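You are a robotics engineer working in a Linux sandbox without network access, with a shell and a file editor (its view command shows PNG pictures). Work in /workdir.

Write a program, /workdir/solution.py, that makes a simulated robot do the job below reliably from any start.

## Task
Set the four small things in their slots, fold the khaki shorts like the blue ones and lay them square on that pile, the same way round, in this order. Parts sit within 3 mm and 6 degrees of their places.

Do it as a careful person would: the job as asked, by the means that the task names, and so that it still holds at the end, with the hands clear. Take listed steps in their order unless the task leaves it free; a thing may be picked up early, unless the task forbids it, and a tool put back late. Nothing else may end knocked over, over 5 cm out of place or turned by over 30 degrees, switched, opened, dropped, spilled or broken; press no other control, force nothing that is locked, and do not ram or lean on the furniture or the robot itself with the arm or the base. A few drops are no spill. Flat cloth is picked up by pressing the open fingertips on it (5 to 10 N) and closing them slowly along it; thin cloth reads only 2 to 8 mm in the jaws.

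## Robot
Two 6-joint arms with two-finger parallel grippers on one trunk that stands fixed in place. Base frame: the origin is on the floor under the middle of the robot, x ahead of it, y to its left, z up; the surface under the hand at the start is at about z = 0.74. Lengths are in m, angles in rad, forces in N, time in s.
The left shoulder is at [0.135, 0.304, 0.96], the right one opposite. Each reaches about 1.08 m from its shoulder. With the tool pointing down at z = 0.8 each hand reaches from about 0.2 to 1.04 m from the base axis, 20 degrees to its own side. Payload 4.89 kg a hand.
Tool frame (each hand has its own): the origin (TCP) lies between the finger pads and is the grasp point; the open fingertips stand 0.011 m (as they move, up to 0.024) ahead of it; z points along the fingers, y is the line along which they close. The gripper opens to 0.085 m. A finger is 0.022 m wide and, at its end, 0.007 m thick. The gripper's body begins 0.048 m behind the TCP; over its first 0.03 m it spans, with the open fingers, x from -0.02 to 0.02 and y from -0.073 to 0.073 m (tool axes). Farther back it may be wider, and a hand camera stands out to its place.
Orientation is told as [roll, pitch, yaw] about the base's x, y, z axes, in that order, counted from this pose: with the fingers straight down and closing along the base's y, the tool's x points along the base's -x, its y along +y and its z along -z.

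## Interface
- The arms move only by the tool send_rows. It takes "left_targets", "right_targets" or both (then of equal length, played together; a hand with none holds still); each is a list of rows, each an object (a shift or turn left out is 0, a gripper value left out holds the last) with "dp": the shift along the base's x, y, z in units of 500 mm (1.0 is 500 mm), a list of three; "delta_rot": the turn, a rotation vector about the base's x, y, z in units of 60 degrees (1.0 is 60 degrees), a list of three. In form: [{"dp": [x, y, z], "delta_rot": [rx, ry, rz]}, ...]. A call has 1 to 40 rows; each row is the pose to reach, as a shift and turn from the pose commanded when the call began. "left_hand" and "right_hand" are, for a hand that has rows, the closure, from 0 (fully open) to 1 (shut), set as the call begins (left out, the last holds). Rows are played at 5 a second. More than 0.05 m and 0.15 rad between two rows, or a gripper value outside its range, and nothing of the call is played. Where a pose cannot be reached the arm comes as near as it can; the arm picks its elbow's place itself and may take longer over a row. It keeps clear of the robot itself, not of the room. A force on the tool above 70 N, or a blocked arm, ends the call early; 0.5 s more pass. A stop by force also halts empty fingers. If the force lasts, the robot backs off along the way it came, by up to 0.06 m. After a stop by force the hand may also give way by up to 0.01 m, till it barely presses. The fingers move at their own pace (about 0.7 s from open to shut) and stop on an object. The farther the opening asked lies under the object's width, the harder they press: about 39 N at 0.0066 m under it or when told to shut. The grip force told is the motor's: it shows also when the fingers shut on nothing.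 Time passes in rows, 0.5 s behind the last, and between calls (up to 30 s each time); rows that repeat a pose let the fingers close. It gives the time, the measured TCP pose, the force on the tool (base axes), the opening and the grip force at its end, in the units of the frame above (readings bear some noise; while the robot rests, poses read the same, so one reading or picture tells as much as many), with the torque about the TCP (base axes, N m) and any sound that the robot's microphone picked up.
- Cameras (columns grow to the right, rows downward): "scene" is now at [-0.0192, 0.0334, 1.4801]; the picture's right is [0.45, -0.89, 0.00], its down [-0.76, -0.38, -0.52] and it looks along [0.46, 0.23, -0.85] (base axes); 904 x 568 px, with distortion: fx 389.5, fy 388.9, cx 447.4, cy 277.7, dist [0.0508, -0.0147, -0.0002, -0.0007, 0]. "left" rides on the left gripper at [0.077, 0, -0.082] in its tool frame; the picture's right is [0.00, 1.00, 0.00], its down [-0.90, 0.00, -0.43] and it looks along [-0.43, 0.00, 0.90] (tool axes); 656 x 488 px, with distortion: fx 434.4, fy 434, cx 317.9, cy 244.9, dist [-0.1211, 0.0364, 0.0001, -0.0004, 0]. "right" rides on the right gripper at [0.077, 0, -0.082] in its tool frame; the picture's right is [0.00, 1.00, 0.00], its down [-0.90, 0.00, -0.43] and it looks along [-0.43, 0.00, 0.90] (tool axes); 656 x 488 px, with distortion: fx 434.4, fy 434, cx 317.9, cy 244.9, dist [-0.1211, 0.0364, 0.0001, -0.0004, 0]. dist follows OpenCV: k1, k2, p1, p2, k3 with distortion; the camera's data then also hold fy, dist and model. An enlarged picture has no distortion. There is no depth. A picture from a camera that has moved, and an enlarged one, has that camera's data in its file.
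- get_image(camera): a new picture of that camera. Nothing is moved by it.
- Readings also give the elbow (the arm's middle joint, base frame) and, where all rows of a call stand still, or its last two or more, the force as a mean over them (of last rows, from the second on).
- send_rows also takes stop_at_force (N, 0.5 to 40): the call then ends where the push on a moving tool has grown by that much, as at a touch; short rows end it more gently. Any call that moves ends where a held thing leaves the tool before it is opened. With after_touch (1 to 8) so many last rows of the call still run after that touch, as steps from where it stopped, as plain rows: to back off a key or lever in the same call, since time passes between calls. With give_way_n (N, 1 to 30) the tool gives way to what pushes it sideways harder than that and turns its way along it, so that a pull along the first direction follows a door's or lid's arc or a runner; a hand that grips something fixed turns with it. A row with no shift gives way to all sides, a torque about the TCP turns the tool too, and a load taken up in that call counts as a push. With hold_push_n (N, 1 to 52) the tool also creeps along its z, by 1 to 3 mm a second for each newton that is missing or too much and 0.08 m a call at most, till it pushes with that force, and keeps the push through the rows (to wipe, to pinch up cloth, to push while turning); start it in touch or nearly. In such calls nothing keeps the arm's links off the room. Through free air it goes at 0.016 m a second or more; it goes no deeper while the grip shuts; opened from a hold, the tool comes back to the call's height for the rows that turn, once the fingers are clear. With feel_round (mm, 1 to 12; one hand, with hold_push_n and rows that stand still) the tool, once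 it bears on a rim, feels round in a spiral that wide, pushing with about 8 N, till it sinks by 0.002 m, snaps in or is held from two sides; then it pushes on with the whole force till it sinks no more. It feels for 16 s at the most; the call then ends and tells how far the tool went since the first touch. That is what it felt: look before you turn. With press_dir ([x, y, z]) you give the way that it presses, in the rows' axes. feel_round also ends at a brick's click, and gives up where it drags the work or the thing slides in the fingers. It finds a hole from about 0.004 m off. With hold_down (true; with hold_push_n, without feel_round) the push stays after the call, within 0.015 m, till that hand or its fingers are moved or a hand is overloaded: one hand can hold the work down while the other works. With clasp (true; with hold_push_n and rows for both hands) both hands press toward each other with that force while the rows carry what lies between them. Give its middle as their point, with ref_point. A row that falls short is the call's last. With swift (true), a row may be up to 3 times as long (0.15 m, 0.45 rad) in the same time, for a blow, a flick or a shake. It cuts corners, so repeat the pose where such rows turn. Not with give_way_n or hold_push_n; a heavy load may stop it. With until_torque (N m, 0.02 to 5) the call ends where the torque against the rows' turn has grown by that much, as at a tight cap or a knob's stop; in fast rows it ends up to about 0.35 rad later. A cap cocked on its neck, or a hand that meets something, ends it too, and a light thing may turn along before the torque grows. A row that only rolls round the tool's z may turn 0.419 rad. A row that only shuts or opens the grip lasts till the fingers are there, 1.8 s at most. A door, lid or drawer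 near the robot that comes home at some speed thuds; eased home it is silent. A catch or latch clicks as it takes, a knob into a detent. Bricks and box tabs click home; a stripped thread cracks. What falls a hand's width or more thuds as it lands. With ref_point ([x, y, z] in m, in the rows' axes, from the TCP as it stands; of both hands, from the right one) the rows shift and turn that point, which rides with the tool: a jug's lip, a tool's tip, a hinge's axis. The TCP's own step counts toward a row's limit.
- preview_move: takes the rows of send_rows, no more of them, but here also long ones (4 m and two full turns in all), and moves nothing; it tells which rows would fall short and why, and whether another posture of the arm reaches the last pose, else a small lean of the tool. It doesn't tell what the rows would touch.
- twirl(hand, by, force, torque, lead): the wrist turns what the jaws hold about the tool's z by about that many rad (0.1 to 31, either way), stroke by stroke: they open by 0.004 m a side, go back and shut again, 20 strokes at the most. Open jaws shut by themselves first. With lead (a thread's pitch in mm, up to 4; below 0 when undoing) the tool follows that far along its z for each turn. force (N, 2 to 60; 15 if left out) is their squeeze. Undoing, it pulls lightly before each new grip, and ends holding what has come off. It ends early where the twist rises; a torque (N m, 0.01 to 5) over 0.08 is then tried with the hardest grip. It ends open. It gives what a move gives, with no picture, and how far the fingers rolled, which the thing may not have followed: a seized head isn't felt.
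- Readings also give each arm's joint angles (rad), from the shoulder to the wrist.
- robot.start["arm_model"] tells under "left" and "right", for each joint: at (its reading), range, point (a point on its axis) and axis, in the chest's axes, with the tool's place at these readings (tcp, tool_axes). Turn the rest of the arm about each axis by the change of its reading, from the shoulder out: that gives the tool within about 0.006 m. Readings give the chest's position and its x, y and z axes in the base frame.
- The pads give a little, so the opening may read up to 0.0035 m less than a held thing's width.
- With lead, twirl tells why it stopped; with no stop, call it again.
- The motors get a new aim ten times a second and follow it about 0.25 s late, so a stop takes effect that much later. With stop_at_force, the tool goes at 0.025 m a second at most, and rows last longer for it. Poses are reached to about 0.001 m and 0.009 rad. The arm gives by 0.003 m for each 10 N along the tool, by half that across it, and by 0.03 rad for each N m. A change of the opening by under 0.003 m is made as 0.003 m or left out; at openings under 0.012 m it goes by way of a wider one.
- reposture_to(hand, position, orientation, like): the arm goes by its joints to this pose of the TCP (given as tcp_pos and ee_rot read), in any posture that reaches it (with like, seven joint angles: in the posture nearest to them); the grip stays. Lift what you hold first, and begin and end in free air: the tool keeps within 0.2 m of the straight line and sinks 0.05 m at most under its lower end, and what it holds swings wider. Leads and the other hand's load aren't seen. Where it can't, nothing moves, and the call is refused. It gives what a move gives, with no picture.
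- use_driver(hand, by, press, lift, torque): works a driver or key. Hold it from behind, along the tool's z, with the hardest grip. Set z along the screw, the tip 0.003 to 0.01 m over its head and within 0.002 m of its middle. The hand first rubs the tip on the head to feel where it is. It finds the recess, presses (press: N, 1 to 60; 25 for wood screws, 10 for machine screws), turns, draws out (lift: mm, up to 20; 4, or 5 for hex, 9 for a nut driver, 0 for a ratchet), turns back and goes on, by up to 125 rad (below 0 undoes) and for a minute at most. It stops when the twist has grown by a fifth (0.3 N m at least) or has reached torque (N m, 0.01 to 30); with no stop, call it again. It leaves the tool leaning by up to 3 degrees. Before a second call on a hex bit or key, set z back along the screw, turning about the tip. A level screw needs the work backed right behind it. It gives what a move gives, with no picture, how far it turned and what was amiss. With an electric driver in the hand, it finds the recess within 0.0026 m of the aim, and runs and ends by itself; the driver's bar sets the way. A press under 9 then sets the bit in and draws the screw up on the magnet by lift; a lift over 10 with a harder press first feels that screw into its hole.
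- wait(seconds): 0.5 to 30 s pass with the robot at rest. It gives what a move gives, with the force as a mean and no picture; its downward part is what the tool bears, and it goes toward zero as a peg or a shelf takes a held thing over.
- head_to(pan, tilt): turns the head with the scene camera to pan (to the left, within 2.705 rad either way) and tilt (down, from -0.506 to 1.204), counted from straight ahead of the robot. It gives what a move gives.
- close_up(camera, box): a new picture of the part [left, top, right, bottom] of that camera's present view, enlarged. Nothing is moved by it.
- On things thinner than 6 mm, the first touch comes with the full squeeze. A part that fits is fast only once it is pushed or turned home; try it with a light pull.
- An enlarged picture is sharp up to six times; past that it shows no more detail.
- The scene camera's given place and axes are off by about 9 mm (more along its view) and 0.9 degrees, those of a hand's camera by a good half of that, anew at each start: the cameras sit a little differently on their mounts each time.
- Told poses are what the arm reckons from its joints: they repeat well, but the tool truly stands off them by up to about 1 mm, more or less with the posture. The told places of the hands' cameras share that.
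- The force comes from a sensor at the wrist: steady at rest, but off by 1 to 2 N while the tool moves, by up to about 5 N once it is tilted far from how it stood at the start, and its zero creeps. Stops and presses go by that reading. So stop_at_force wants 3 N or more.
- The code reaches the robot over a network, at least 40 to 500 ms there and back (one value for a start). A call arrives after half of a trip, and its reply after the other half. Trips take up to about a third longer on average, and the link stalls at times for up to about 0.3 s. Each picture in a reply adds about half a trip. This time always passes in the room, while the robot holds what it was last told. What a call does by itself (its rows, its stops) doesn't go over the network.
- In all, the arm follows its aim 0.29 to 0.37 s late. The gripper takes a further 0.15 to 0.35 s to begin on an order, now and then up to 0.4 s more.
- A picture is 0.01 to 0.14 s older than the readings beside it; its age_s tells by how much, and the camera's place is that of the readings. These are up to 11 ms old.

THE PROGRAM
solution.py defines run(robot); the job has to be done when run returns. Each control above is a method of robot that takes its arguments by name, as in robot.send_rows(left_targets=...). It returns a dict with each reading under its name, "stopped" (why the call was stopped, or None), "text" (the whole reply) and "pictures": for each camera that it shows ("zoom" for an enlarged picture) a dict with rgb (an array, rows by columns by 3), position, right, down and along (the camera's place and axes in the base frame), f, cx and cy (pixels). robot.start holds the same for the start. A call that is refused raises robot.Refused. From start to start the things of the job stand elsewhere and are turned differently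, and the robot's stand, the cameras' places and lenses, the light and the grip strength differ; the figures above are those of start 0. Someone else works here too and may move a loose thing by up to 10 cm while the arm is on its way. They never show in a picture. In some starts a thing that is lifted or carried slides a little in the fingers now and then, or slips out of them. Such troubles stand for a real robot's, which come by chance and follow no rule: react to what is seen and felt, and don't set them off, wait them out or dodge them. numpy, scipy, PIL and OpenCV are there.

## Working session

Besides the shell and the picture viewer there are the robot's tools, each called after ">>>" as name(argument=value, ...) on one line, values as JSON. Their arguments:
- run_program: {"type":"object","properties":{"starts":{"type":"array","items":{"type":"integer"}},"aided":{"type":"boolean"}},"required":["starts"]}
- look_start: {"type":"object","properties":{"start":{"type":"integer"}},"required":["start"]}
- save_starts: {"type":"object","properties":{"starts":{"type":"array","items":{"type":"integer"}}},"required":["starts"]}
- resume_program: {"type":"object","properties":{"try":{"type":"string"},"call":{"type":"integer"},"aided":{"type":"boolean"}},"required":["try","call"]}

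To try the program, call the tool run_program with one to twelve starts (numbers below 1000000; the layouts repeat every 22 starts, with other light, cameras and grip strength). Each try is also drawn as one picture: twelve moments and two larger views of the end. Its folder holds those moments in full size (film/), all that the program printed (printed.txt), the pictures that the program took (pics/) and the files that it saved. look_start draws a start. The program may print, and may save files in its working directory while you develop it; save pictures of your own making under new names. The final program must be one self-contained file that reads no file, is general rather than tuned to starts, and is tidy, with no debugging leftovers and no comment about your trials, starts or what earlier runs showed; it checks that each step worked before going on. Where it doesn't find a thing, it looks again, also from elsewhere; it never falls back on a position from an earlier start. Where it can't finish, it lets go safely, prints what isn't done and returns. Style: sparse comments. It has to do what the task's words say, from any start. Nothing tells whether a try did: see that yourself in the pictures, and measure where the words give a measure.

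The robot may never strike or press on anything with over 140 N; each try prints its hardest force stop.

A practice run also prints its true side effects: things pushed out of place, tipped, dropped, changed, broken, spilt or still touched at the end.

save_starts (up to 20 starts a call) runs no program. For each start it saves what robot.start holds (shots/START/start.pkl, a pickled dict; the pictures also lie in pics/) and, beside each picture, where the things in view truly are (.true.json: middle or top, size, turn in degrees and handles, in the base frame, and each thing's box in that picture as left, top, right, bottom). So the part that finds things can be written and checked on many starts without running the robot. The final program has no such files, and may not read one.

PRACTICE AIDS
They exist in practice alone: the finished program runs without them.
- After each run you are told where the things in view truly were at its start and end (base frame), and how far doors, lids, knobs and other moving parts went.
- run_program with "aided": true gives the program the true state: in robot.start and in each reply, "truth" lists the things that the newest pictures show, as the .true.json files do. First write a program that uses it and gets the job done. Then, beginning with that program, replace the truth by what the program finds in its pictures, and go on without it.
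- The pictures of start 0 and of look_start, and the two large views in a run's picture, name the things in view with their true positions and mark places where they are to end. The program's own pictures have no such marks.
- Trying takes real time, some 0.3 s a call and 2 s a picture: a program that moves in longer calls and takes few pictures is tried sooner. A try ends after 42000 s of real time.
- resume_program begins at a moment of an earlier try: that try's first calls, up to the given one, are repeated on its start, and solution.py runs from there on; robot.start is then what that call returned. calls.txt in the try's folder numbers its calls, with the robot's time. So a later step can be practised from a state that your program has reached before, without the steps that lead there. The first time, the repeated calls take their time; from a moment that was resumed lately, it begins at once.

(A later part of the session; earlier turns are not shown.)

View /workdir/pics/m.png

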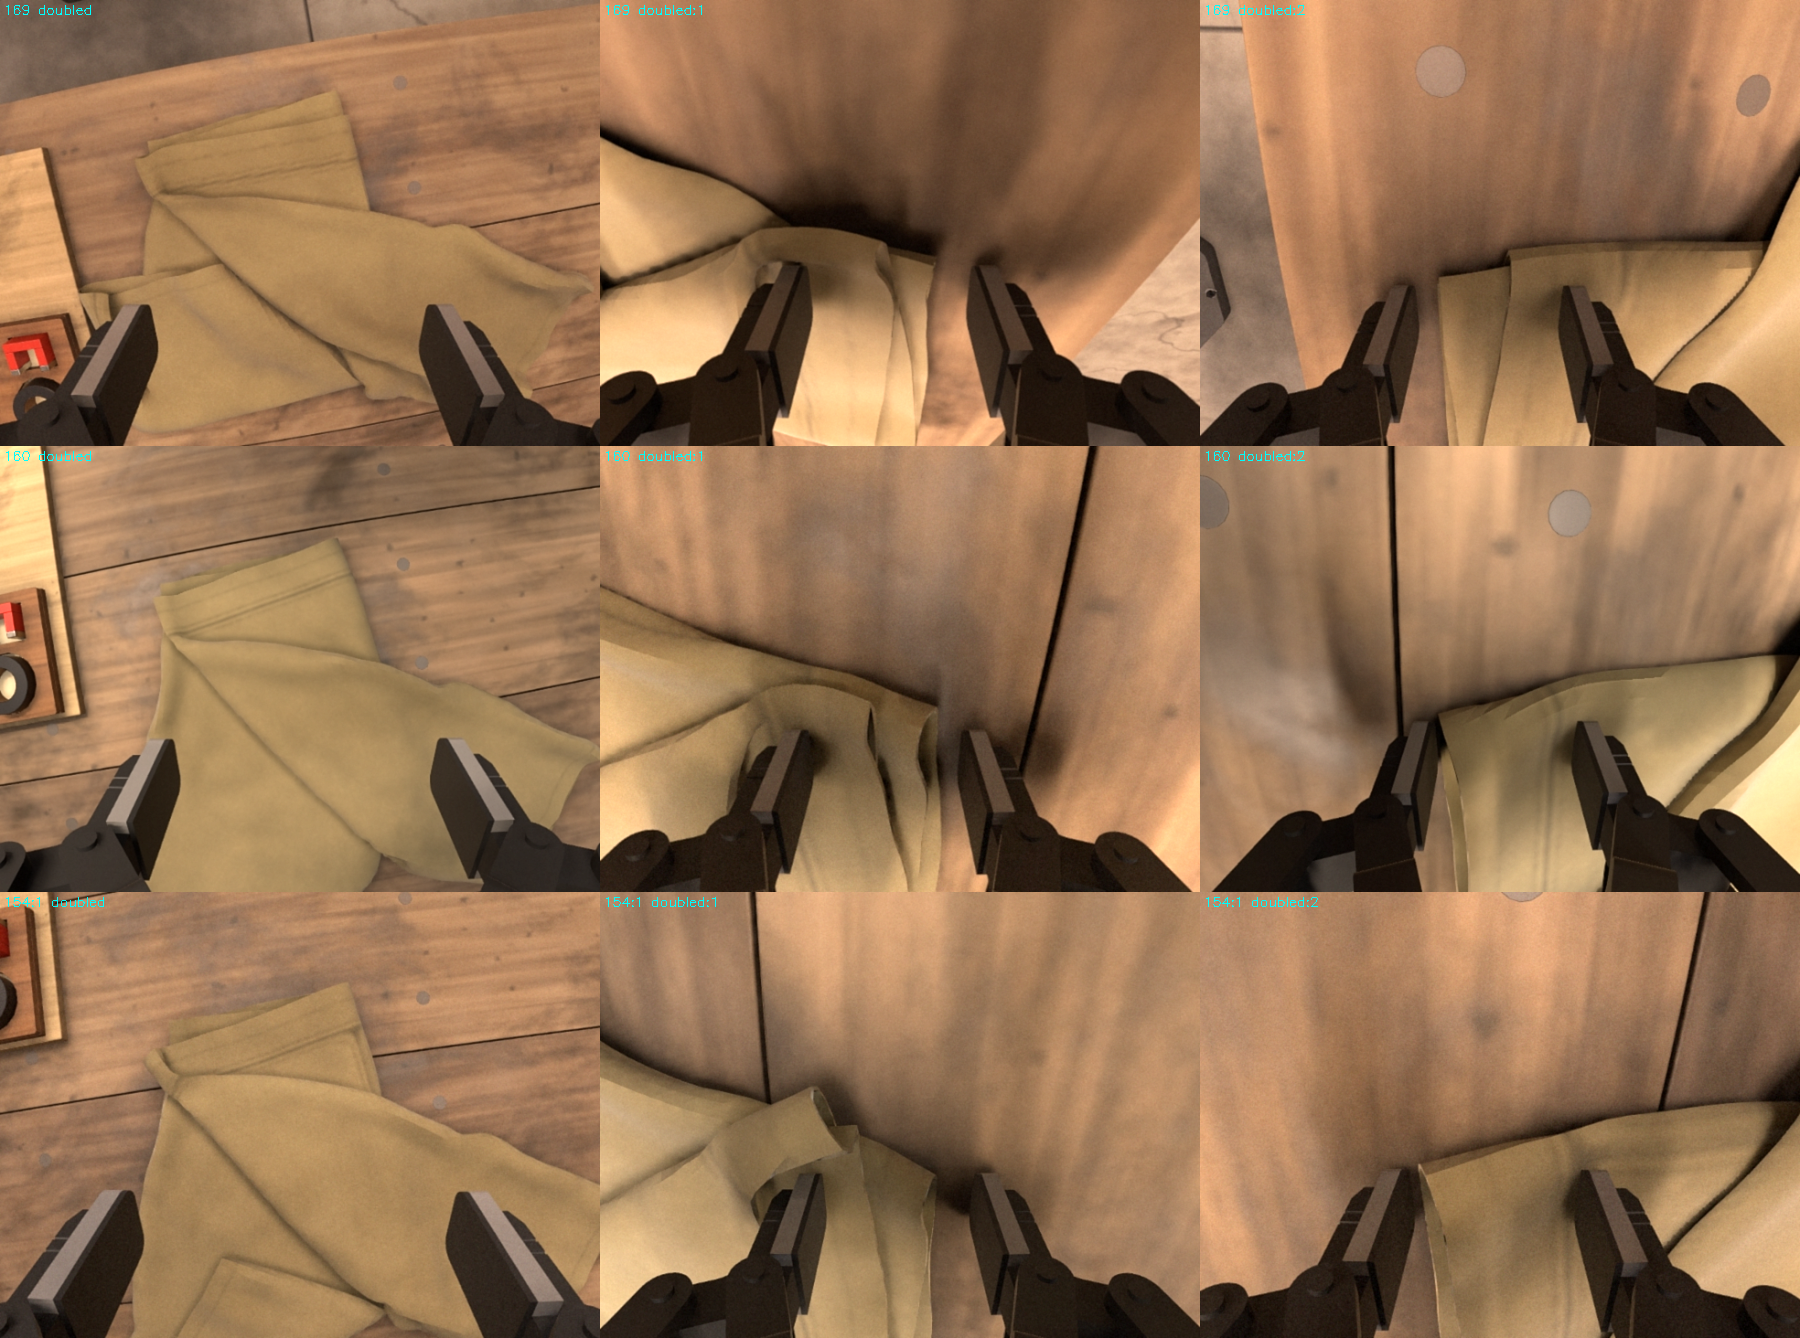

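```bash
cd /workdir && wc -l src/*.py && cat src/a_core.py
```

```text
  209 src/a_core.py
   79 src/b_vision.py
  180 src/c_partsee.py
  251 src/d_parts.py
  126 src/e_clothsee.py
  460 src/f_shorts.py
   24 src/m_dev1.py
    4 src/m_none.py
   10 src/m_parts.py
   43 src/m_prev.py
   19 src/z_dev.py
 1405 total
"""Seats four small parts in their caddy, then folds the khaki shorts and lays them on the blue pile."""
from itertools import product

import cv2
import numpy as np
from scipy.ndimage import label
from scipy.optimize import least_squares
from scipy.spatial.transform import Rotation as Rot

HANDS = ("left", "right")
SIDE = {"left": 1, "right": -1}
OTHER = {"left": "right", "right": "left"}
SHOULDER = {"left": np.array([0.06, 0.42, 0.96]), "right": np.array([0.06, -0.42, 0.96])}
DOWN = np.diag([-1.0, 1.0, -1.0])
UP = np.array([0.0, 0.0, 1.0])
LENS = np.array([0.077, 0, -0.082])
LENS_AXES = np.array([[0, -0.902, -0.431], [1, 0, 0], [0, -0.431, 0.902]])
FAST = dict(step=0.12, swing=0.36)
TABLE = 0.74


class Trouble(Exception):
    pass


# ---------------------------------------------------------------- geometry

def unit(v):
    return np.asarray(v) / np.linalg.norm(v)


def rot2(a):
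    return np.array([[np.cos(a), -np.sin(a)], [np.sin(a), np.cos(a)]])


def heading(v):
    return np.arctan2(v[1], v[0])


def at(xy, z):
    return np.array([xy[0], xy[1], z])


def turn(v):
    return Rot.from_rotvec(v).as_matrix()


def spin(a):
    return turn([0, 0, a])


def rotvec(R):
    return Rot.from_matrix(R).as_rotvec()


def angle(Ra, Rb):
    return np.linalg.norm(rotvec(Rb @ Ra.T))


def blend(Ra, Rb, s):
    return turn(rotvec(Rb @ Ra.T) * s) @ Ra


def aim(azimuth, tilt=0.0, roll=0.0):
    """Tool axes with the fingers tilted from straight down toward an azimuth."""
    return spin(azimuth) @ turn([0, -tilt, 0]) @ DOWN @ spin(roll)


def fingertip(width):
    return np.interp(width, [0.02, 0.043, 0.06, 0.075, 0.085], [0.025, 0.0235, 0.0205, 0.016, 0.012])


def closure(width):
    return float(np.clip(1 - width / 0.085, 0, 1))


def posture(h, p, R):
    """The arm's stretch (0.817 at most), azimuth and last joint's angle at a pose."""
    w = np.asarray(p) - 0.242 * R[:, 2] - SHOULDER[h]
    azimuth = heading(w) + SIDE[h] * np.arcsin(min(1, 0.134 / np.hypot(w[0], w[1])))
    axis = unit(np.cross(R[:, 2], [-np.sin(azimuth), np.cos(azimuth), 1e-6]))
    w = w - 0.1 * axis
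    return np.hypot(w[:2] @ rot2(azimuth)[:, 0], w[2]), azimuth, np.arctan2(np.cross(axis, R[:, 0]) @ R[:, 2], -axis @ R[:, 0])


def outward(azimuth, a):
    return turn(a * np.array([np.sin(azimuth), -np.cos(azimuth), 0]))


def leaned(h, p, R):
    """R, leaned outward as far as the arm needs to reach p."""
    azimuth = posture(h, p, R)[1]
    return min((outward(azimuth, a) @ R for a in np.arange(0, 1.5, 0.04)), key=lambda Q: max(0.8, posture(h, p, Q)[0]))


def pitched(h, p, R):
    """R, turned about the line along which the jaws close as far as the arm needs to reach p."""
    return min((R @ turn([0, a, 0]) for a in sorted(np.arange(-0.8, 0.81, 0.04), key=abs)), key=lambda Q: max(0.8, posture(h, p, Q)[0]))


def nearest(h, p, R, limit=0.803):
    """The pose, leaned and then drawn in toward the shoulder till the arm reaches it."""
    Q = leaned(h, p, R)
    while posture(h, p, Q)[0] > limit:
        p = p - 0.002 * unit(at(p - SHOULDER[h], 0))
    return p, Q


def reaches(h, p, R):
    stretch, _, wrist = posture(h, p, R)
    return 0.2 < stretch <= 0.803 and abs(wrist) < 2.8


def eye(h, target, distance, swivel=0.0, slant=0.44):
    """A pose from which the hand's camera looks at a point."""
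    azimuth = heading(target - SHOULDER[h])
    poses = []
    for a in np.arange(0, 1.2, 0.04):
        R = outward(azimuth, a) @ aim(azimuth + swivel, slant - 0.44)
        poses.append((target - R @ (LENS + distance * LENS_AXES[:, 2]), R))
    return min(poses, key=lambda pose: max(0.79, posture(h, *pose)[0]))


def parked(h):
    return np.array([0.42, 0.6 * SIDE[h], 1.13]), aim(0.3 * SIDE[h])


# ---------------------------------------------------------------- the robot

class Bot:
    def __init__(self, robot):
        self.robot = robot
        self.state = dict(robot.start)
        self.pose = {h: self.measured(h) for h in HANDS}
        self.mount = {camera: np.zeros(6) for camera in HANDS + ("scene",)}

    def measured(self, h):
        return np.array(self.state[h + "_tcp_pos"], float), Rot.from_euler("xyz", self.state[h + "_ee_rot"]).as_matrix() @ DOWN

    def width(self, h):
        return self.state[h + "_width"]

    def call(self, name, **args):
        self.state.update(getattr(self.robot, name)(**args))
        return self.state

    def look(self, camera):
        view = View(self.call("get_image", camera=camera)["pictures"][camera], self.mount[camera])
        if camera in HANDS:
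            view.hidden = jaws(view, self.width(camera))
        trace(self, "pic", camera)  # dev
        return view

    def rows(self, h, start, goal, step, swing, least=1):
        """Poses from start to goal; a long roll goes the way that the last joint allows."""
        (p, R), (q, Q) = start, goal
        a, b = posture(h, p, R)[2], posture(h, q, Q)[2]
        if abs(b - a) < 2.5:
            a = b = 0
        R, Q = R @ spin(a), Q @ spin(b)
        n = int(max(least, np.ceil(max(np.linalg.norm(q - p) / step, (angle(R, Q) + abs(b - a)) / swing) - 1e-6)))
        return [(p + (q - p) * s, blend(R, Q, s) @ spin(-a - (b - a) * s)) for s in np.arange(1, n + 1) / n]

    def move(self, *stops, step=0.045, swing=0.14, rows=1, rest=0, grip=None, **options):
        """Takes the hands through the stops, each a dict of poses. Returns why it was stopped, if it was."""
        paths = {h: [self.pose[h]] for h in HANDS if h in stops[0]}
        for stop in stops:
            legs = lambda n: {h: self.rows(h, paths[h][-1], stop[h], step, swing, n) for h in paths}
            for h, leg in legs(max(map(len, legs(stop.get("rows", rows)).values()))).items():
                paths[h] += leg
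        return self.play({h: path[1:] + path[-1:] * rest for h, path in paths.items()}, grip, **options)

    def row(self, h, p, R):
        p0, R0 = self.pose[h]
        return {"dp": ((p - p0) / 0.5).tolist(), "delta_rot": (rotvec(R @ R0.T) / (np.pi / 3)).tolist()}

    def clear(self, h, p, R):
        """Whether the arm gets to a pose without meeting the robot itself."""
        row = self.row(h, p, R @ spin(posture(h, p, R)[2]))
        return "would meet" not in self.robot.preview_move(**{h + "_targets": [row]})["text"]

    def play(self, paths, grip=None, **options):
        while all(paths.values()):
            count = min(next((i for i, (_, R) in enumerate(path[:40]) if angle(self.pose[h][1], R) > 2.8), 40) for h, path in paths.items())
            args = {h + "_hand": closure(width) for h, width in (grip or {}).items()}
            for h, path in paths.items():
                args[h + "_targets"] = [self.row(h, *pose) for pose in path[:count]]
                if any(np.linalg.norm(p - q) > 0.049 or angle(Q, R) > 0.147 for (q, Q), (p, R) in zip([self.pose[h]] + path, path[:count])):
                    args["swift"] = True
            stopped = self.call("send_rows", **args, **options)["stopped"]
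            for h, path in paths.items():
                goal, got = path[:count][-1], self.measured(h)
                astray = np.linalg.norm(goal[0] - got[0]) > 0.008 or angle(goal[1], got[1]) > 0.08
                self.pose[h] = got if stopped or astray or "hold_push_n" in options else goal
                if astray and not stopped and not options: trace(self, "ASTRAY", h, goal[0], angle(goal[1], got[1]))  # dev
            if stopped:
                if "stop_at_force" not in options: trace(self, "STOPPED")  # dev
                return stopped
            paths, grip = {h: path[count:] for h, path in paths.items()}, None
        return None

    def go(self, h, *poses, grip=None, **options):
        return self.move(*({h: pose} for pose in poses), grip=None if grip is None else {h: grip}, **options)

    def shifted(self, h, by):
        return self.pose[h][0] + by, self.pose[h][1]

    def jaw(self, h, width, **options):
        return self.go(h, self.pose[h], grip=width, rows=3, **options)
```

```bash
cd /workdir && cat src/f_shorts.py
```

```text
# ---------------------------------------------------------------- the shorts

TOP = np.array([0.62, 0.0, 1.64])
# heading of the folded shorts' diagonal toward the corner where the crease meets the centre fold
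DIAGONAL = 2.31


def level(h, p, roll=0.0, tilt=1.57):
    """A pose with the fingers pointing forward and inward."""
    return np.array(p, float), aim(-0.7 * SIDE[h], tilt, SIDE[h] * roll)


def beside(h):
    return level(h, [0.52, 0.26 * SIDE[h], 1.08], 0, 1.3)


def across(v):
    return np.array([-v[1], v[0]])


def tow(start, first, goal, last, length=0.24):
    """Places and headings for a corner that draws a sheet behind it like a trailer, within the left arm's reach."""
    def way(p):
        headings = np.interp(np.linspace(0, 1, 25), np.linspace(0, 1, 9), np.r_[first, p[1:]])
        ahead = np.c_[np.cos(headings), np.sin(headings)]
        return start + length * (ahead - ahead[0]) + p[0] / 24 * (np.cumsum(ahead, 0) - (ahead + ahead[0]) / 2), headings

    def misfit(p):
        places, headings = way(p)
        bend, beyond = np.diff(headings) * 24 / p[0] * length, np.linalg.norm(places - SHOULDER["left"][:2], axis=1) - 1.068
        return np.r_[1000 * (places[-1] - goal), 60 * (headings[-1] - last), 0.5 * bend, 20 * np.maximum(abs(bend) - 0.9, 0), 300 * np.maximum(beyond, 0)]
    return way(least_squares(misfit, np.r_[np.linalg.norm(goal - start), np.linspace(first, last, 9)[1:]], max_nfev=40).x)


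class Shorts:
    """Opens the heap out in the air, halves it on the bench, folds it by laying it down and draws it onto the pile."""

    def __init__(self, bot, kit):
        self.bot, self.kit = bot, kit
        self.middle = kit.world([-0.078, 0], BOARD)[:2]
        self.front = kit.world([kit.edge, 0], 0)[0]
        self.board = np.array([kit.world([x, y], z) for x in (-0.233, 0.077) for y in (-0.12, 0.12) for z in (TABLE, RIM + 0.01)])
        self.pile = self.rolls = self.apart = None
        self.drop = 0.435
        self.last = self.middle + [0, 0.45]

    # -- looking

    def overhead(self, h, xy, height, swivels=(0, 1.3, -1.3, 2.4, -2.4)):
        b = self.bot
        now = posture(h, *b.pose[h])[2]
        poses = [eye(h, at(xy, TABLE), height, swivel, 0) for swivel in swivels]
        cost = lambda pose: np.arccos(min(1, -(pose[1] @ LENS_AXES[:, 2])[2])) + 0.07 * abs(posture(h, *pose)[2] - now) + (not reaches(h, *pose))
        b.go(h, min(poses, key=cost), grip=0.085, **FAST)
        return b.look(h)

    def cloth(self, view, low=TABLE + 0.003, high=TABLE + 0.012):
        return Patch(view, biggest(khaki(view, self.board)), low, high)

    def find_pile(self):
        for offset in ((0.05, 0.88), (0.05, 0.5), (0.1, 1.25), (0.4, 0.85), (0.05, 0.1)):
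            xy = self.middle + offset
            for _ in range(3):
                view = self.overhead("left", xy, 0.5)
                patch = Patch(view, biggest(blue(view)), TABLE + 0.004, PILE_TOP)
                if patch.area < 0.01:
                    break
                place, error = patch.fit(np.arange(8) * np.pi / 4)
                trace(self.bot, "pile", place, error, patch.area, patch.whole)  # dev
                if error < 0.009 and abs(patch.area - 0.068) < 0.012 and np.linalg.norm(patch.middle - xy) < 0.12:
                    self.pile = np.array([*place[:2], heading(rot2(place[2])[:, 0])])
                    return
                xy = patch.middle
        raise Trouble("the blue pile wasn't found")

    def find(self):
        """The hand on whose side the shorts lie, and their outline."""
        b = self.bot
        for xy in [self.last] + [self.middle + offset for offset in ((-0.05, -0.28), (0, 0.45), (0.05, 0.88), (0.1, 0), (0.4, 0.45))]:
            for _ in range(3):
                h = "left" if xy[1] > self.middle[1] - 0.1 else "right"
                if np.linalg.norm(b.pose[OTHER[h]][0] - parked(OTHER[h])[0]) > 0.01:
                    b.go(OTHER[h], parked(OTHER[h]), grip=0.085, **FAST)
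                patch = self.cloth(self.overhead(h, xy, 0.48), TABLE + 0.003, TABLE + 0.03)
                if patch.area < 0.008:
                    break
                if np.linalg.norm(patch.middle - xy) < 0.1:
                    return h, patch
                xy = patch.middle
        raise Trouble("the khaki shorts weren't found")

    # -- gripping

    def holds(self, h):
        return 0.0008 < self.bot.width(h) < 0.02

    def check(self, *hands):
        if not all(map(self.holds, hands)):
            raise Trouble("the cloth isn't in the fingers")

    def pinch(self, h, xy, R, width, z=TABLE):
        b = self.bot
        p = at(xy, z) - fingertip(width) * R[:, 2]
        b.go(h, (p + 0.07 * UP, R), (p + 0.03 * UP, R), grip=width, rest=1, **FAST)
        b.go(h, (p - 0.008 * UP, R), stop_at_force=4)
        trace(b, "touch", h); peek(b, h)  # dev
        b.go(h, b.pose[h], grip=0, rows=3, hold_push_n=8, press_dir=[0, 0, -1])
        trace(b, "pinch", h)  # dev
        self.last = np.array(xy)

    def let_go(self, *hands, width=0.04, rise=0.0):
        b = self.bot
        b.move({**{h: b.pose[h] for h in hands}, "rows": 4}, {h: b.shifted(h, rise * UP - 0.07 * b.pose[h][1][:, 2]) for h in hands}, grip={h: width for h in hands}, step=0.03)

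    def stroke_off(self, way, *hands, height=0.011):
        """Lets go, and strokes the pinched edge flat with the trailing finger."""
        b, width, stops = self.bot, 0.06, [{}, {}, {}]
        for h in hands:
            p, R = b.pose[h]
            tips = np.array([[x, y, fingertip(width)] for x in (-0.011, 0.011) for y in (-width / 2, width / 2)]) @ R.T
            for stop, ahead, rise in zip(stops, (0, 0.065, 0.07), (0, 0, 0.06)):
                stop[h] = at(p[:2] + ahead * way, TABLE + height + rise - tips[:, 2].min()), R
        b.move({**{h: b.pose[h] for h in hands}, "rows": 4}, {**stops[0], "rows": 2}, {**stops[1], "rows": 5}, stops[2], grip={h: width for h in hands})

    def hoist(self, h):
        """Takes the cloth straight up, then to the middle, where the other hand can get at it."""
        b = self.bot
        p, R = b.pose[h]
        p = at(p, max(p[2], 1.3))
        stops = [{h: nearest(h, p, R, 0.78), "rows": 7}] if b.pose[h][0][2] < 1.2 else []
        b.move(*stops, {h: level(h, TOP, 1.57), "rows": 14}, **FAST)
        b.go(OTHER[h], beside(OTHER[h]), grip=0.085, **FAST)
        trace(b, "hoisted", h)  # dev
        self.check(h)

    def pick_up(self):
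        b = self.bot
        h, patch = self.find()
        inside = grid(patch.middle, (0.2, 0.2), 0, 0.015)[..., :2].reshape(-1, 2)
        far = np.linalg.norm(inside - SHOULDER[h][:2], axis=1)
        over_board = box_distance(inside - self.middle, np.array([0.145, 0.11])) < 0.04
        depth = -polygon_distance(inside, patch.ring[::3])
        xy = inside[(np.minimum(depth, 0.06) - 0.1 * np.linalg.norm(inside - patch.middle, axis=1) - np.maximum(far - 0.95, 0) * 0.5 - 0.05 * over_board).argmax()]
        R = pitched(h, at(xy, 0.81), aim(heading(xy - SHOULDER[h][:2])))
        on_pile = self.pile is not None and polygon_distance((xy - self.pile[:2]) @ rot2(self.pile[2]), FOLDED) < 0.03
        trace(b, "found", h, xy, patch.area, patch.middle)  # dev
        if patch.area < 0.055 and not on_pile:
            b.go(h, (at(xy, TABLE + 0.19), R), (at(xy, TABLE + 0.085), R), **FAST)
            b.jaw(h, 0, rest=1)
            trace(b, "grabbed", h)  # dev
        if not self.holds(h):
            self.pinch(h, xy, R, 0.06, RIM + 0.02 if on_pile or box_distance(xy - self.middle, np.array([0.145, 0.11])) < 0.04 else TABLE + 0.008)
        self.check(h)
        return h

    # -- in the air

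    def silhouette(self, x):
        """The hanging cloth as the head sees it, on an upright plane: a mask indexed by y and z, and its points."""
        view = self.bot.look("scene")
        X = np.stack(np.meshgrid(x, np.arange(-0.4, 0.401, 0.005), np.arange(0.85, 1.5, 0.005), indexing="ij"), -1)[0]
        return biggest(view.sample(X, khaki(view, self.board)), (abs(X[..., 1]) < 0.2) & (X[..., 2] > 1.15)) > 0, X

    def take_tip(self, h):
        """Takes the lowest corner of the cloth that hangs from the other hand."""
        b, axis = self.bot, TOP + [0.015, -0.01 * SIDE[OTHER[h]], 0]
        mask, X = self.silhouette(axis[0])
        if mask.sum() < 100:
            raise Trouble("no cloth hangs from the hand")
        height = max(0.97, X[mask][:, 2].min() + 0.02)
        for attempt in range(5):
            groups = []
            for azimuth in (1.3, 0.45):
                R = aim(-SIDE[h] * azimuth, 1.13)
                b.go(h, (at(axis, height) - R @ (LENS + 0.3 * LENS_AXES[:, 2]), R), grip=0.085, **FAST)
                groups.append([(view, khaki(view, self.board)) for view in [b.look(h) for _ in range(3)]])
            tip = hanging_tip(groups, axis, height, 0.028)
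            trace(b, "tip", h, tip, height)  # dev
            if tip is None:
                height = max(0.95, height + (-0.08, 0.16)[attempt % 2])
                continue
            p, R = level(h, tip)
            under = p - 0.062 * UP
            b.move({h: (under - 0.11 * R[:, 2], R)}, {h: (under, R)}, {h: (p, R), "rows": 3}, **FAST)
            b.jaw(h, 0, rest=1)
            trace(b, "took", h); peek(b, h)  # dev
            if self.holds(h):
                return
            b.go(h, (under, R), (under - 0.13 * R[:, 2], R), grip=0.085, rows=2, **FAST)
            self.check(OTHER[h])
            height = tip[2]
        raise Trouble("the hanging corner couldn't be caught")

    def wheel(self, upper, lower, sweep, length, middle, ends):
        """Swings the two hands about their middle, the upper one out to its own side."""
        b = self.bot
        (p, R), (q, Q) = b.pose[upper], b.pose[lower]
        start, stops = np.linalg.norm(p - q), []
        for s in np.arange(1, 15) / 14:
            arm = (start + (length - start) * min(1, 2.5 * s) - 0.03 * np.sin(np.pi * s)) / 2 * np.array([0, SIDE[upper] * np.sin(sweep * s), np.cos(sweep * s)])
            arm += (1 - s) * (p - q - start * UP) / 2
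            centre = (1 - s) * (p + q) / 2 + s * middle
            stops.append({upper: (centre + arm, blend(R, ends[upper], s)), lower: (centre - arm, blend(Q, ends[lower], s))})
        b.move(*stops, **FAST)
        self.check(lower)

    def swap(self, upper):
        """Brings the lower hand to the top; the upper one lets go at the bottom."""
        b, lower = self.bot, OTHER[upper]
        length = min(0.42, 0.9 * np.linalg.norm(b.pose[upper][0] - b.pose[lower][0]))
        self.wheel(upper, lower, 2.9, length, TOP - length / 2 * np.array([0, 0.24 * SIDE[lower], 0.97]), {upper: level(upper, TOP, 0, 0.9)[1], lower: level(lower, TOP, 1.57)[1]})
        away = b.shifted(upper, [0, 0.05 * SIDE[upper], 0] - 0.14 * b.pose[upper][1][:, 2])
        b.move({upper: b.pose[upper], "rows": 4}, {upper: away, "rows": 3}, {upper: beside(upper)}, grip={upper: 0.085}, **FAST)
        trace(b, "swapped", lower)  # dev
        self.check(lower)

    def spread(self, upper):
        """Holds the cloth out between the hands. Returns None if it hangs evenly from both hems, else the hand to keep it."""
        b, lower = self.bot, OTHER[upper]
        length = np.linalg.norm(b.pose[upper][0] - b.pose[lower][0])
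        self.wheel(upper, lower, np.pi / 2, min(0.62, length - 0.025), np.array([0.58, 0, 1.55]), {h: aim(0, 0.9, 1.57 * SIDE[h]) for h in HANDS})
        self.check(upper)
        mask, X = self.silhouette(0.58)
        if mask.sum() < 100:
            raise Trouble("no cloth hangs from the hands")
        P = X[mask]
        bottom = P[P[:, 2] < P[:, 2].min() + 0.07, 1]
        trace(b, "spread", length, np.ptp(bottom), bottom.mean(), 1.55 - P[:, 2].min())  # dev
        if np.ptp(bottom) > 0.27 and abs(bottom.mean()) < 0.075:
            self.drop = np.clip(1.55 - P[P[:, 2] < P[:, 2].min() + 0.07, 2].mean() + 0.03, 0.41, 0.46)
            return None
        return "right" if bottom.mean() > 0 else "left"

    def take_hems(self, holder):
        """Goes from lowest corner to lowest corner till each hand has the outer corner of a hem."""
        b = self.bot
        self.hoist(holder)
        for attempt in range(6):
            self.take_tip(OTHER[holder])
            if attempt in (0, 3) or np.linalg.norm(b.pose["left"][0] - b.pose["right"][0]) < 0.58:
                self.swap(holder)
                holder = OTHER[holder]
                continue
            holder = self.spread(holder)
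            if holder is None:
                return
            other = OTHER[holder]
            b.move({holder: level(holder, TOP + [0, 0.05 * SIDE[holder], 0], 1.57), other: level(other, [0.58, 0.25 * SIDE[other], 1.25], 0, 0.9)}, rows=10, **FAST)
            self.let_go(other, width=0.085)
            b.move({holder: level(holder, TOP, 1.57), other: beside(other)}, rows=7, **FAST)
        raise Trouble("the hems weren't found")

    # -- on the bench

    def lay_out(self):
        """Drags the shorts out flat beside the board, the waistband toward the robot."""
        b = self.bot
        x, y = max(self.front + 0.07, min(0.54, 0.62 - 0.8 * self.middle[1])), self.middle[1] + 0.41
        start, span = max(x - 0.19, self.front + 0.015), b.pose["left"][0][1] - b.pose["right"][0][1]

        def both(height):
            lying = self.drop - height
            tilt = np.interp(lying, [0, 0.17], [0.25, 1.0])
            axes = {"left": aim(0, tilt, 1.2), "right": aim(0.5 * tilt, tilt, 0.5 * tilt - 1.57)}
            poses = {}
            for h in HANDS:
                p = np.array([np.interp(lying, [0, 0.17, 0.24, 0.38], [start, x + 0.225, x + 0.31, x + 0.37]), y + SIDE[h] * (span - np.interp(height, [0.06, 0.2], [0.04, 0])) / 2, TABLE + height])
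                while not reaches(h, p, leaned(h, p, axes[h])):
                    p[0] -= 0.008
                poses[h] = p, leaned(h, p, axes[h])
            return poses
        b.move({**both(self.drop + 0.06), "rows": 14}, rest=3, **FAST)
        b.move(*map(both, np.linspace(self.drop, 0.06, 12)), step=0.04)
        self.let_go(*HANDS, width=0.06, rise=0.08)
        b.go("right", (at([0.45, y - 0.5], 1.05), aim(0.6, 0.6)), **FAST)
        self.last = np.array([x + 0.07, y])
        trace(b, "laid")  # dev

    def halve(self):
        """Lays the waistband's left end on its right one. Returns the doubled band's folded end and open end."""
        b, h = self.bot, "left"
        for _ in range(2):
            patch = self.cloth(self.overhead(h, self.last, 0.48, [-heading(self.last - SHOULDER[h][:2])]), TABLE + 0.002, TABLE + 0.005)
            left, right, error = patch.waistband(0) if patch.area > 0.05 else (None, None, 1)
            trace(b, "waistband", left, right, error, patch.area)  # dev
            if left is not None and right is not None:
                break
            self.last = self.last + [0.08, 0]
        if left is None or right is None or error > 0.014 or not 0.33 < np.linalg.norm(right - left) < 0.4:
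            raise Trouble("the waistband doesn't lie flat")
        u = unit(right - left)
        v = across(u)
        start, end = left + (V["bite"] - 0.022) * u + V["v"] * v, right - (V["bite"] - 0.022 + V["short"]) * u + (V["v"] + V["back"]) * v
        self.pinch(h, start, aim(heading(v)), 0.044)
        self.check(h)
        radius = np.linalg.norm(end - start) / 2
        arc = lambda t: at(start + (end - start) * (1 - np.cos(t)) / 2 + 0.51 * radius * np.sin(t) * v, TABLE + 0.029 + 0.6 * radius * np.sin(t) + 0.012 * t / np.pi)
        b.go(h, *((arc(t), aim(heading(v))) for t in np.linspace(0, np.pi, 17)[1:]))
        trace(b, "halved"); peek(b, h)  # dev
        self.check(h)
        self.stroke_off(u, h, height=V["wipe"])
        middle = (left + right) / 2
        patch = self.cloth(self.overhead(h, middle + 0.1 * v + 0.09 * u, 0.38, [heading(v) - heading(middle - SHOULDER[h][:2])]), TABLE + 0.003, TABLE + 0.008)
        ends = [patch.corner(middle, u, v), patch.corner(right, -u, v)] if patch.area > 0.02 else [None]
        trace(b, "doubled", *ends, middle, right)  # dev
        if any(end is None for end in ends) or not 0.14 < np.linalg.norm(ends[1] - ends[0]) < 0.225:
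            raise Trouble("the waistband isn't folded in half")
        return ends

    def take_pair(self, yaw, grips, width):
        """Pinches two corners from outside; a grip is a place, the way inward (from yaw) and the hand's roll."""
        b = self.bot
        b.go("left", nearest("left", at(grips["left"][0] + rot2(yaw) @ [0, 0.12], 1.0), aim(yaw, 0, grips["left"][2] - grips["left"][1])), **FAST)
        for h in ("right", "left"):
            xy, inward, roll = grips[h]
            self.pinch(h, xy, pitched(h, at(xy, 0.83), aim(yaw + inward, 0.17, roll)), width)
            self.check(h)
            b.go(h, b.shifted(h, 0.01 * UP))
        self.rolls = {h: roll - inward for h, (_, inward, roll) in grips.items()}
        self.apart = np.linalg.norm((b.pose["left"][0] - b.pose["right"][0])[:2])

    def bar(self, p, yaw, tilt=0.0, sag=0.0):
        """Poses of both hands with an edge between them, the left one at p and the right one lower by the angle sag."""
        frame = spin(yaw) @ turn([sag, 0, 0])
        return {h: nearest(h, p - frame[:, 1] * self.apart * (h == "right"), frame @ aim(0, tilt, self.rolls[h])) for h in HANDS}

    def tauten(self, p, yaw, most):
        b = self.bot
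        self.apart = min(self.apart + 0.025, most)
        b.move(self.bar(p, yaw), step=0.002, stop_at_force=4)
        self.apart = np.linalg.norm(b.pose["left"][0] - b.pose["right"][0])
        self.check(*HANDS)

    def take_band(self, fold, ends):
        """Lifts the shorts by both ends of the doubled waistband."""
        b = self.bot
        u = unit(ends - fold)
        v = across(u)
        self.take_pair(heading(v), {"left": (fold + 0.018 * u + 0.015 * v, 0, 1.57), "right": (ends - V["inset"] * u + 0.015 * v, 0, -1.57)}, 0.048)
        top = np.array([min(fold[0] + 0.1, 0.62), min(fold[1], 0.36), 1.29])
        b.move(self.bar(at((fold + top[:2]) / 2 + [0.05, 0], 1.05), heading(v) / 2), self.bar(top, 0), step=0.04)
        self.tauten(top, 0, 0.17)
        trace(b, "hanging", self.apart); peek(b, "scene")  # dev

    def fold(self):
        """Lays the legs down, then the waist back over them."""
        b = self.bot
        corner, yaw = self.middle + [0.315, 0.375], -0.785
        if np.linalg.norm(corner + rot2(yaw) @ [-0.11, -0.17] - SHOULDER["right"][:2]) > V["site"]:
            corner, yaw = np.array([max(0.5, self.front + 0.035), self.middle[1] - 0.135]), 0.0

        def stop(x, z, tilt=0.0):
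            sag = V["sag"] * np.clip((z - 0.27) / 0.1, 0, 1)
            return self.bar(at(corner + rot2(yaw) @ [x, -0.018 - z * sag], TABLE + z), yaw - sag, tilt, sag)
        b.move({**stop(0.28, 0.54), "rows": 14}, rest=3, **FAST)
        trace(b, "over site", corner, yaw); peek(b, "scene")  # dev
        b.move(*(stop(*way) for way in SLAY[:5]), step=0.035)  # dev
        trace(b, "legs"); peek(b, "scene")  # dev
        b.move(*(stop(*way) for way in SLAY[5:]), step=0.035)
        self.check(*HANDS)
        self.stroke_off(rot2(yaw)[:, 0], *HANDS, height=V["wipe2"])
        b.go("right", b.shifted("right", [-0.05, -0.1, 0.15]), parked("right"), grip=0.085, **FAST)
        self.last = corner + rot2(yaw) @ [0.136, -0.15]
        return yaw

    def pack(self, yaw, low, high):
        """Outline, place and faults of the folded shorts."""
        patch = self.cloth(self.overhead("left", self.last, 0.46), low, high)
        if patch.area < 0.03:
            raise Trouble("the folded shorts weren't seen")
        place, error = patch.fit([yaw])
        xy = patch.local(place)
        size = np.ptp(xy, axis=0) - np.ptp(FOLDED, axis=0)
        out = polygon_distance(xy, FOLDED)
        trace(self.bot, "pack", place, error, size, out.max(), out.min(), patch.area, patch.whole)  # dev
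        return patch, place, max(abs(size).max(), out.max(), -0.6 * out.min())

    def ferry(self, grips, yaw):
        """Carries the folded shorts over the board, hanging from both ends of the crease; the left hand keeps its hold."""
        b = self.bot
        yaw = heading(across(grips["right"][0] - grips["left"][0]))
        self.take_pair(yaw, grips, 0.06)
        start = b.pose["left"][0][:2]
        top = at(start + rot2(yaw) @ [0.14, 0], TABLE + 0.36)
        b.move(self.bar(at(start + rot2(yaw) @ [0.05, 0], TABLE + 0.17), yaw), self.bar(top, yaw), step=0.04)
        self.tauten(top, yaw, 0.26)
        trace(b, "pack up", self.apart); peek(b, "scene")  # dev
        yaw, y = V["land"], self.middle[1] + 0.3
        x = min(self.middle[0] + 0.12, SHOULDER["right"][0] + np.sqrt(1.04 ** 2 - (y - SHOULDER["right"][1]) ** 2))
        stop = lambda back, z: self.bar(at([x, y] + rot2(yaw) @ [back, self.apart], TABLE + z), yaw)
        b.move({**stop(LAND[0][0], 0.36), "rows": 14}, rest=3, **FAST)
        b.move(*(stop(*way) for way in LAND), step=0.035)
        trace(b, "landed"); peek(b, "scene")  # dev
        self.check(*HANDS)
        self.let_go("right", rise=0.04)
        b.go("right", b.shifted("right", [-0.1, -0.2, 0.1]), parked("right"), grip=0.085, **FAST)
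        return yaw

    def carry(self, patch, place):
        """Draws the folded shorts onto the pile by their thickest corner."""
        b, h, yaw = self.bot, "left", place[2]
        grips = {}
        for hand, corner in zip(HANDS, FOLDED[[0, -1]]):
            corner, out = place[:2] + rot2(yaw) @ corner, rot2(yaw + SIDE[hand] * DIAGONAL)[:, 0]
            grips[hand] = corner + (((patch.points - corner) @ out).max() - 0.02) * out, SIDE[hand] * (DIAGONAL - np.pi), -1.57 * SIDE[hand]
        if place[1] < self.middle[1]:
            yaw = self.ferry(grips, yaw)
        else:
            xy, inward, roll = grips[h]
            self.pinch(h, xy, pitched(h, at(xy, 0.83), aim(yaw + inward, 0.17, roll)), 0.06)
            self.check(h)
        start, last = b.pose[h][0], self.pile[2] + DIAGONAL
        goal = self.pile[:2] + rot2(self.pile[2]) @ FOLDED[0] - V["pull"] * rot2(last)[:, 0]
        places, headings = tow(start[:2], yaw + DIAGONAL, goal, last)
        heights = np.interp(np.linspace(0, 1, len(places)), [0, 0.15, 0.7, 1], [start[2], PILE_TOP + V["low"], PILE_TOP + V["low"], PILE_TOP + 0.04])
        tilts = 0.6 * np.clip((1.04 - np.linalg.norm(places - SHOULDER[h][:2], axis=1)) / 0.1, 0.15, 1)
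        b.go(h, *(nearest(h, at(xy, z), aim(ahead + np.pi, tilt, -1.57), 0.812) for xy, z, ahead, tilt in zip(places, heights, headings, tilts)), step=0.04)
        trace(b, "drawn", goal, headings[-1] - last); peek(b, h)  # dev
        self.check(h)
        self.let_go(h, width=0.035, rise=0.03)
        self.last = self.pile[:2]

    def neat(self, slack):
        patch, place, fault = self.pack(self.pile[2], PILE_TOP + 0.002, PILE_TOP + 0.012)
        xy = patch.local(self.pile)
        edges = np.r_[xy.min(0) - FOLDED.min(0), xy.max(0) - FOLDED.max(0)]
        trace(self.bot, "edges", edges, place - self.pile)  # dev
        return fault < slack and abs(edges).max() < slack and abs(place[2] - self.pile[2]) < 5 * slack

    def put_down(self):
        """Sets what the hands hold down on the free part of the bench, and parks them."""
        b = self.bot
        for h in ("right", "left"):
            p, R = b.pose[h]
            if self.holds(h) and not self.holds(OTHER[h]) and p[2] > 0.95:
                self.last = np.array([max(0.55, self.front + 0.17), self.middle[1] + (0.42 if h == "left" else -0.27)])
                b.go(h, nearest(h, at(p, max(p[2], 1.5)), R, 0.78), nearest(h, at(self.last, 1.5), aim(0, 0.9, SIDE[h]), 0.78), rows=7, rest=3, **FAST)
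                b.go(h, nearest(h, at(self.last, 0.86), aim(0, 0.3, SIDE[h])), rows=12, **FAST)
            self.let_go(h, width=0.085, rise=0.05)
            b.go(h, parked(h), **FAST)

    def attempt(self, slack):
        self.bot.call("head_to", pan=0, tilt=0.35)
        self.take_hems(self.pick_up())
        self.lay_out()
        self.find_pile()
        self.take_band(*self.halve())
        patch, place, fault = self.pack(self.fold(), TABLE + 0.004, TABLE + 0.014)
        if fault > slack + 0.012:
            raise Trouble("the fold came out untidy")
        self.carry(patch, place)
        if not self.neat(slack):
            raise Trouble("the shorts don't lie neatly on the pile")


V = dict(bite=0.04, v=0.033, short=0.018, back=0.0, wipe=0.011, wipe2=0.012, inset=0.028, site=1.01, sag=0.0, land=-0.85, pull=0.025, low=0.07)
SLAY = [(0.26, 0.465), (0.165, 0.43), (0.05, 0.375), (-0.04, 0.315, -0.15), (-0.11, 0.26, -0.3), (0, 0.255), (0.11, 0.21), (0.195, 0.125), (0.24, 0.045)]
LAND = [(0.31, 0.3), (0.25, 0.255), (0.17, 0.195), (0.08, 0.125), (0, 0.055)]
```

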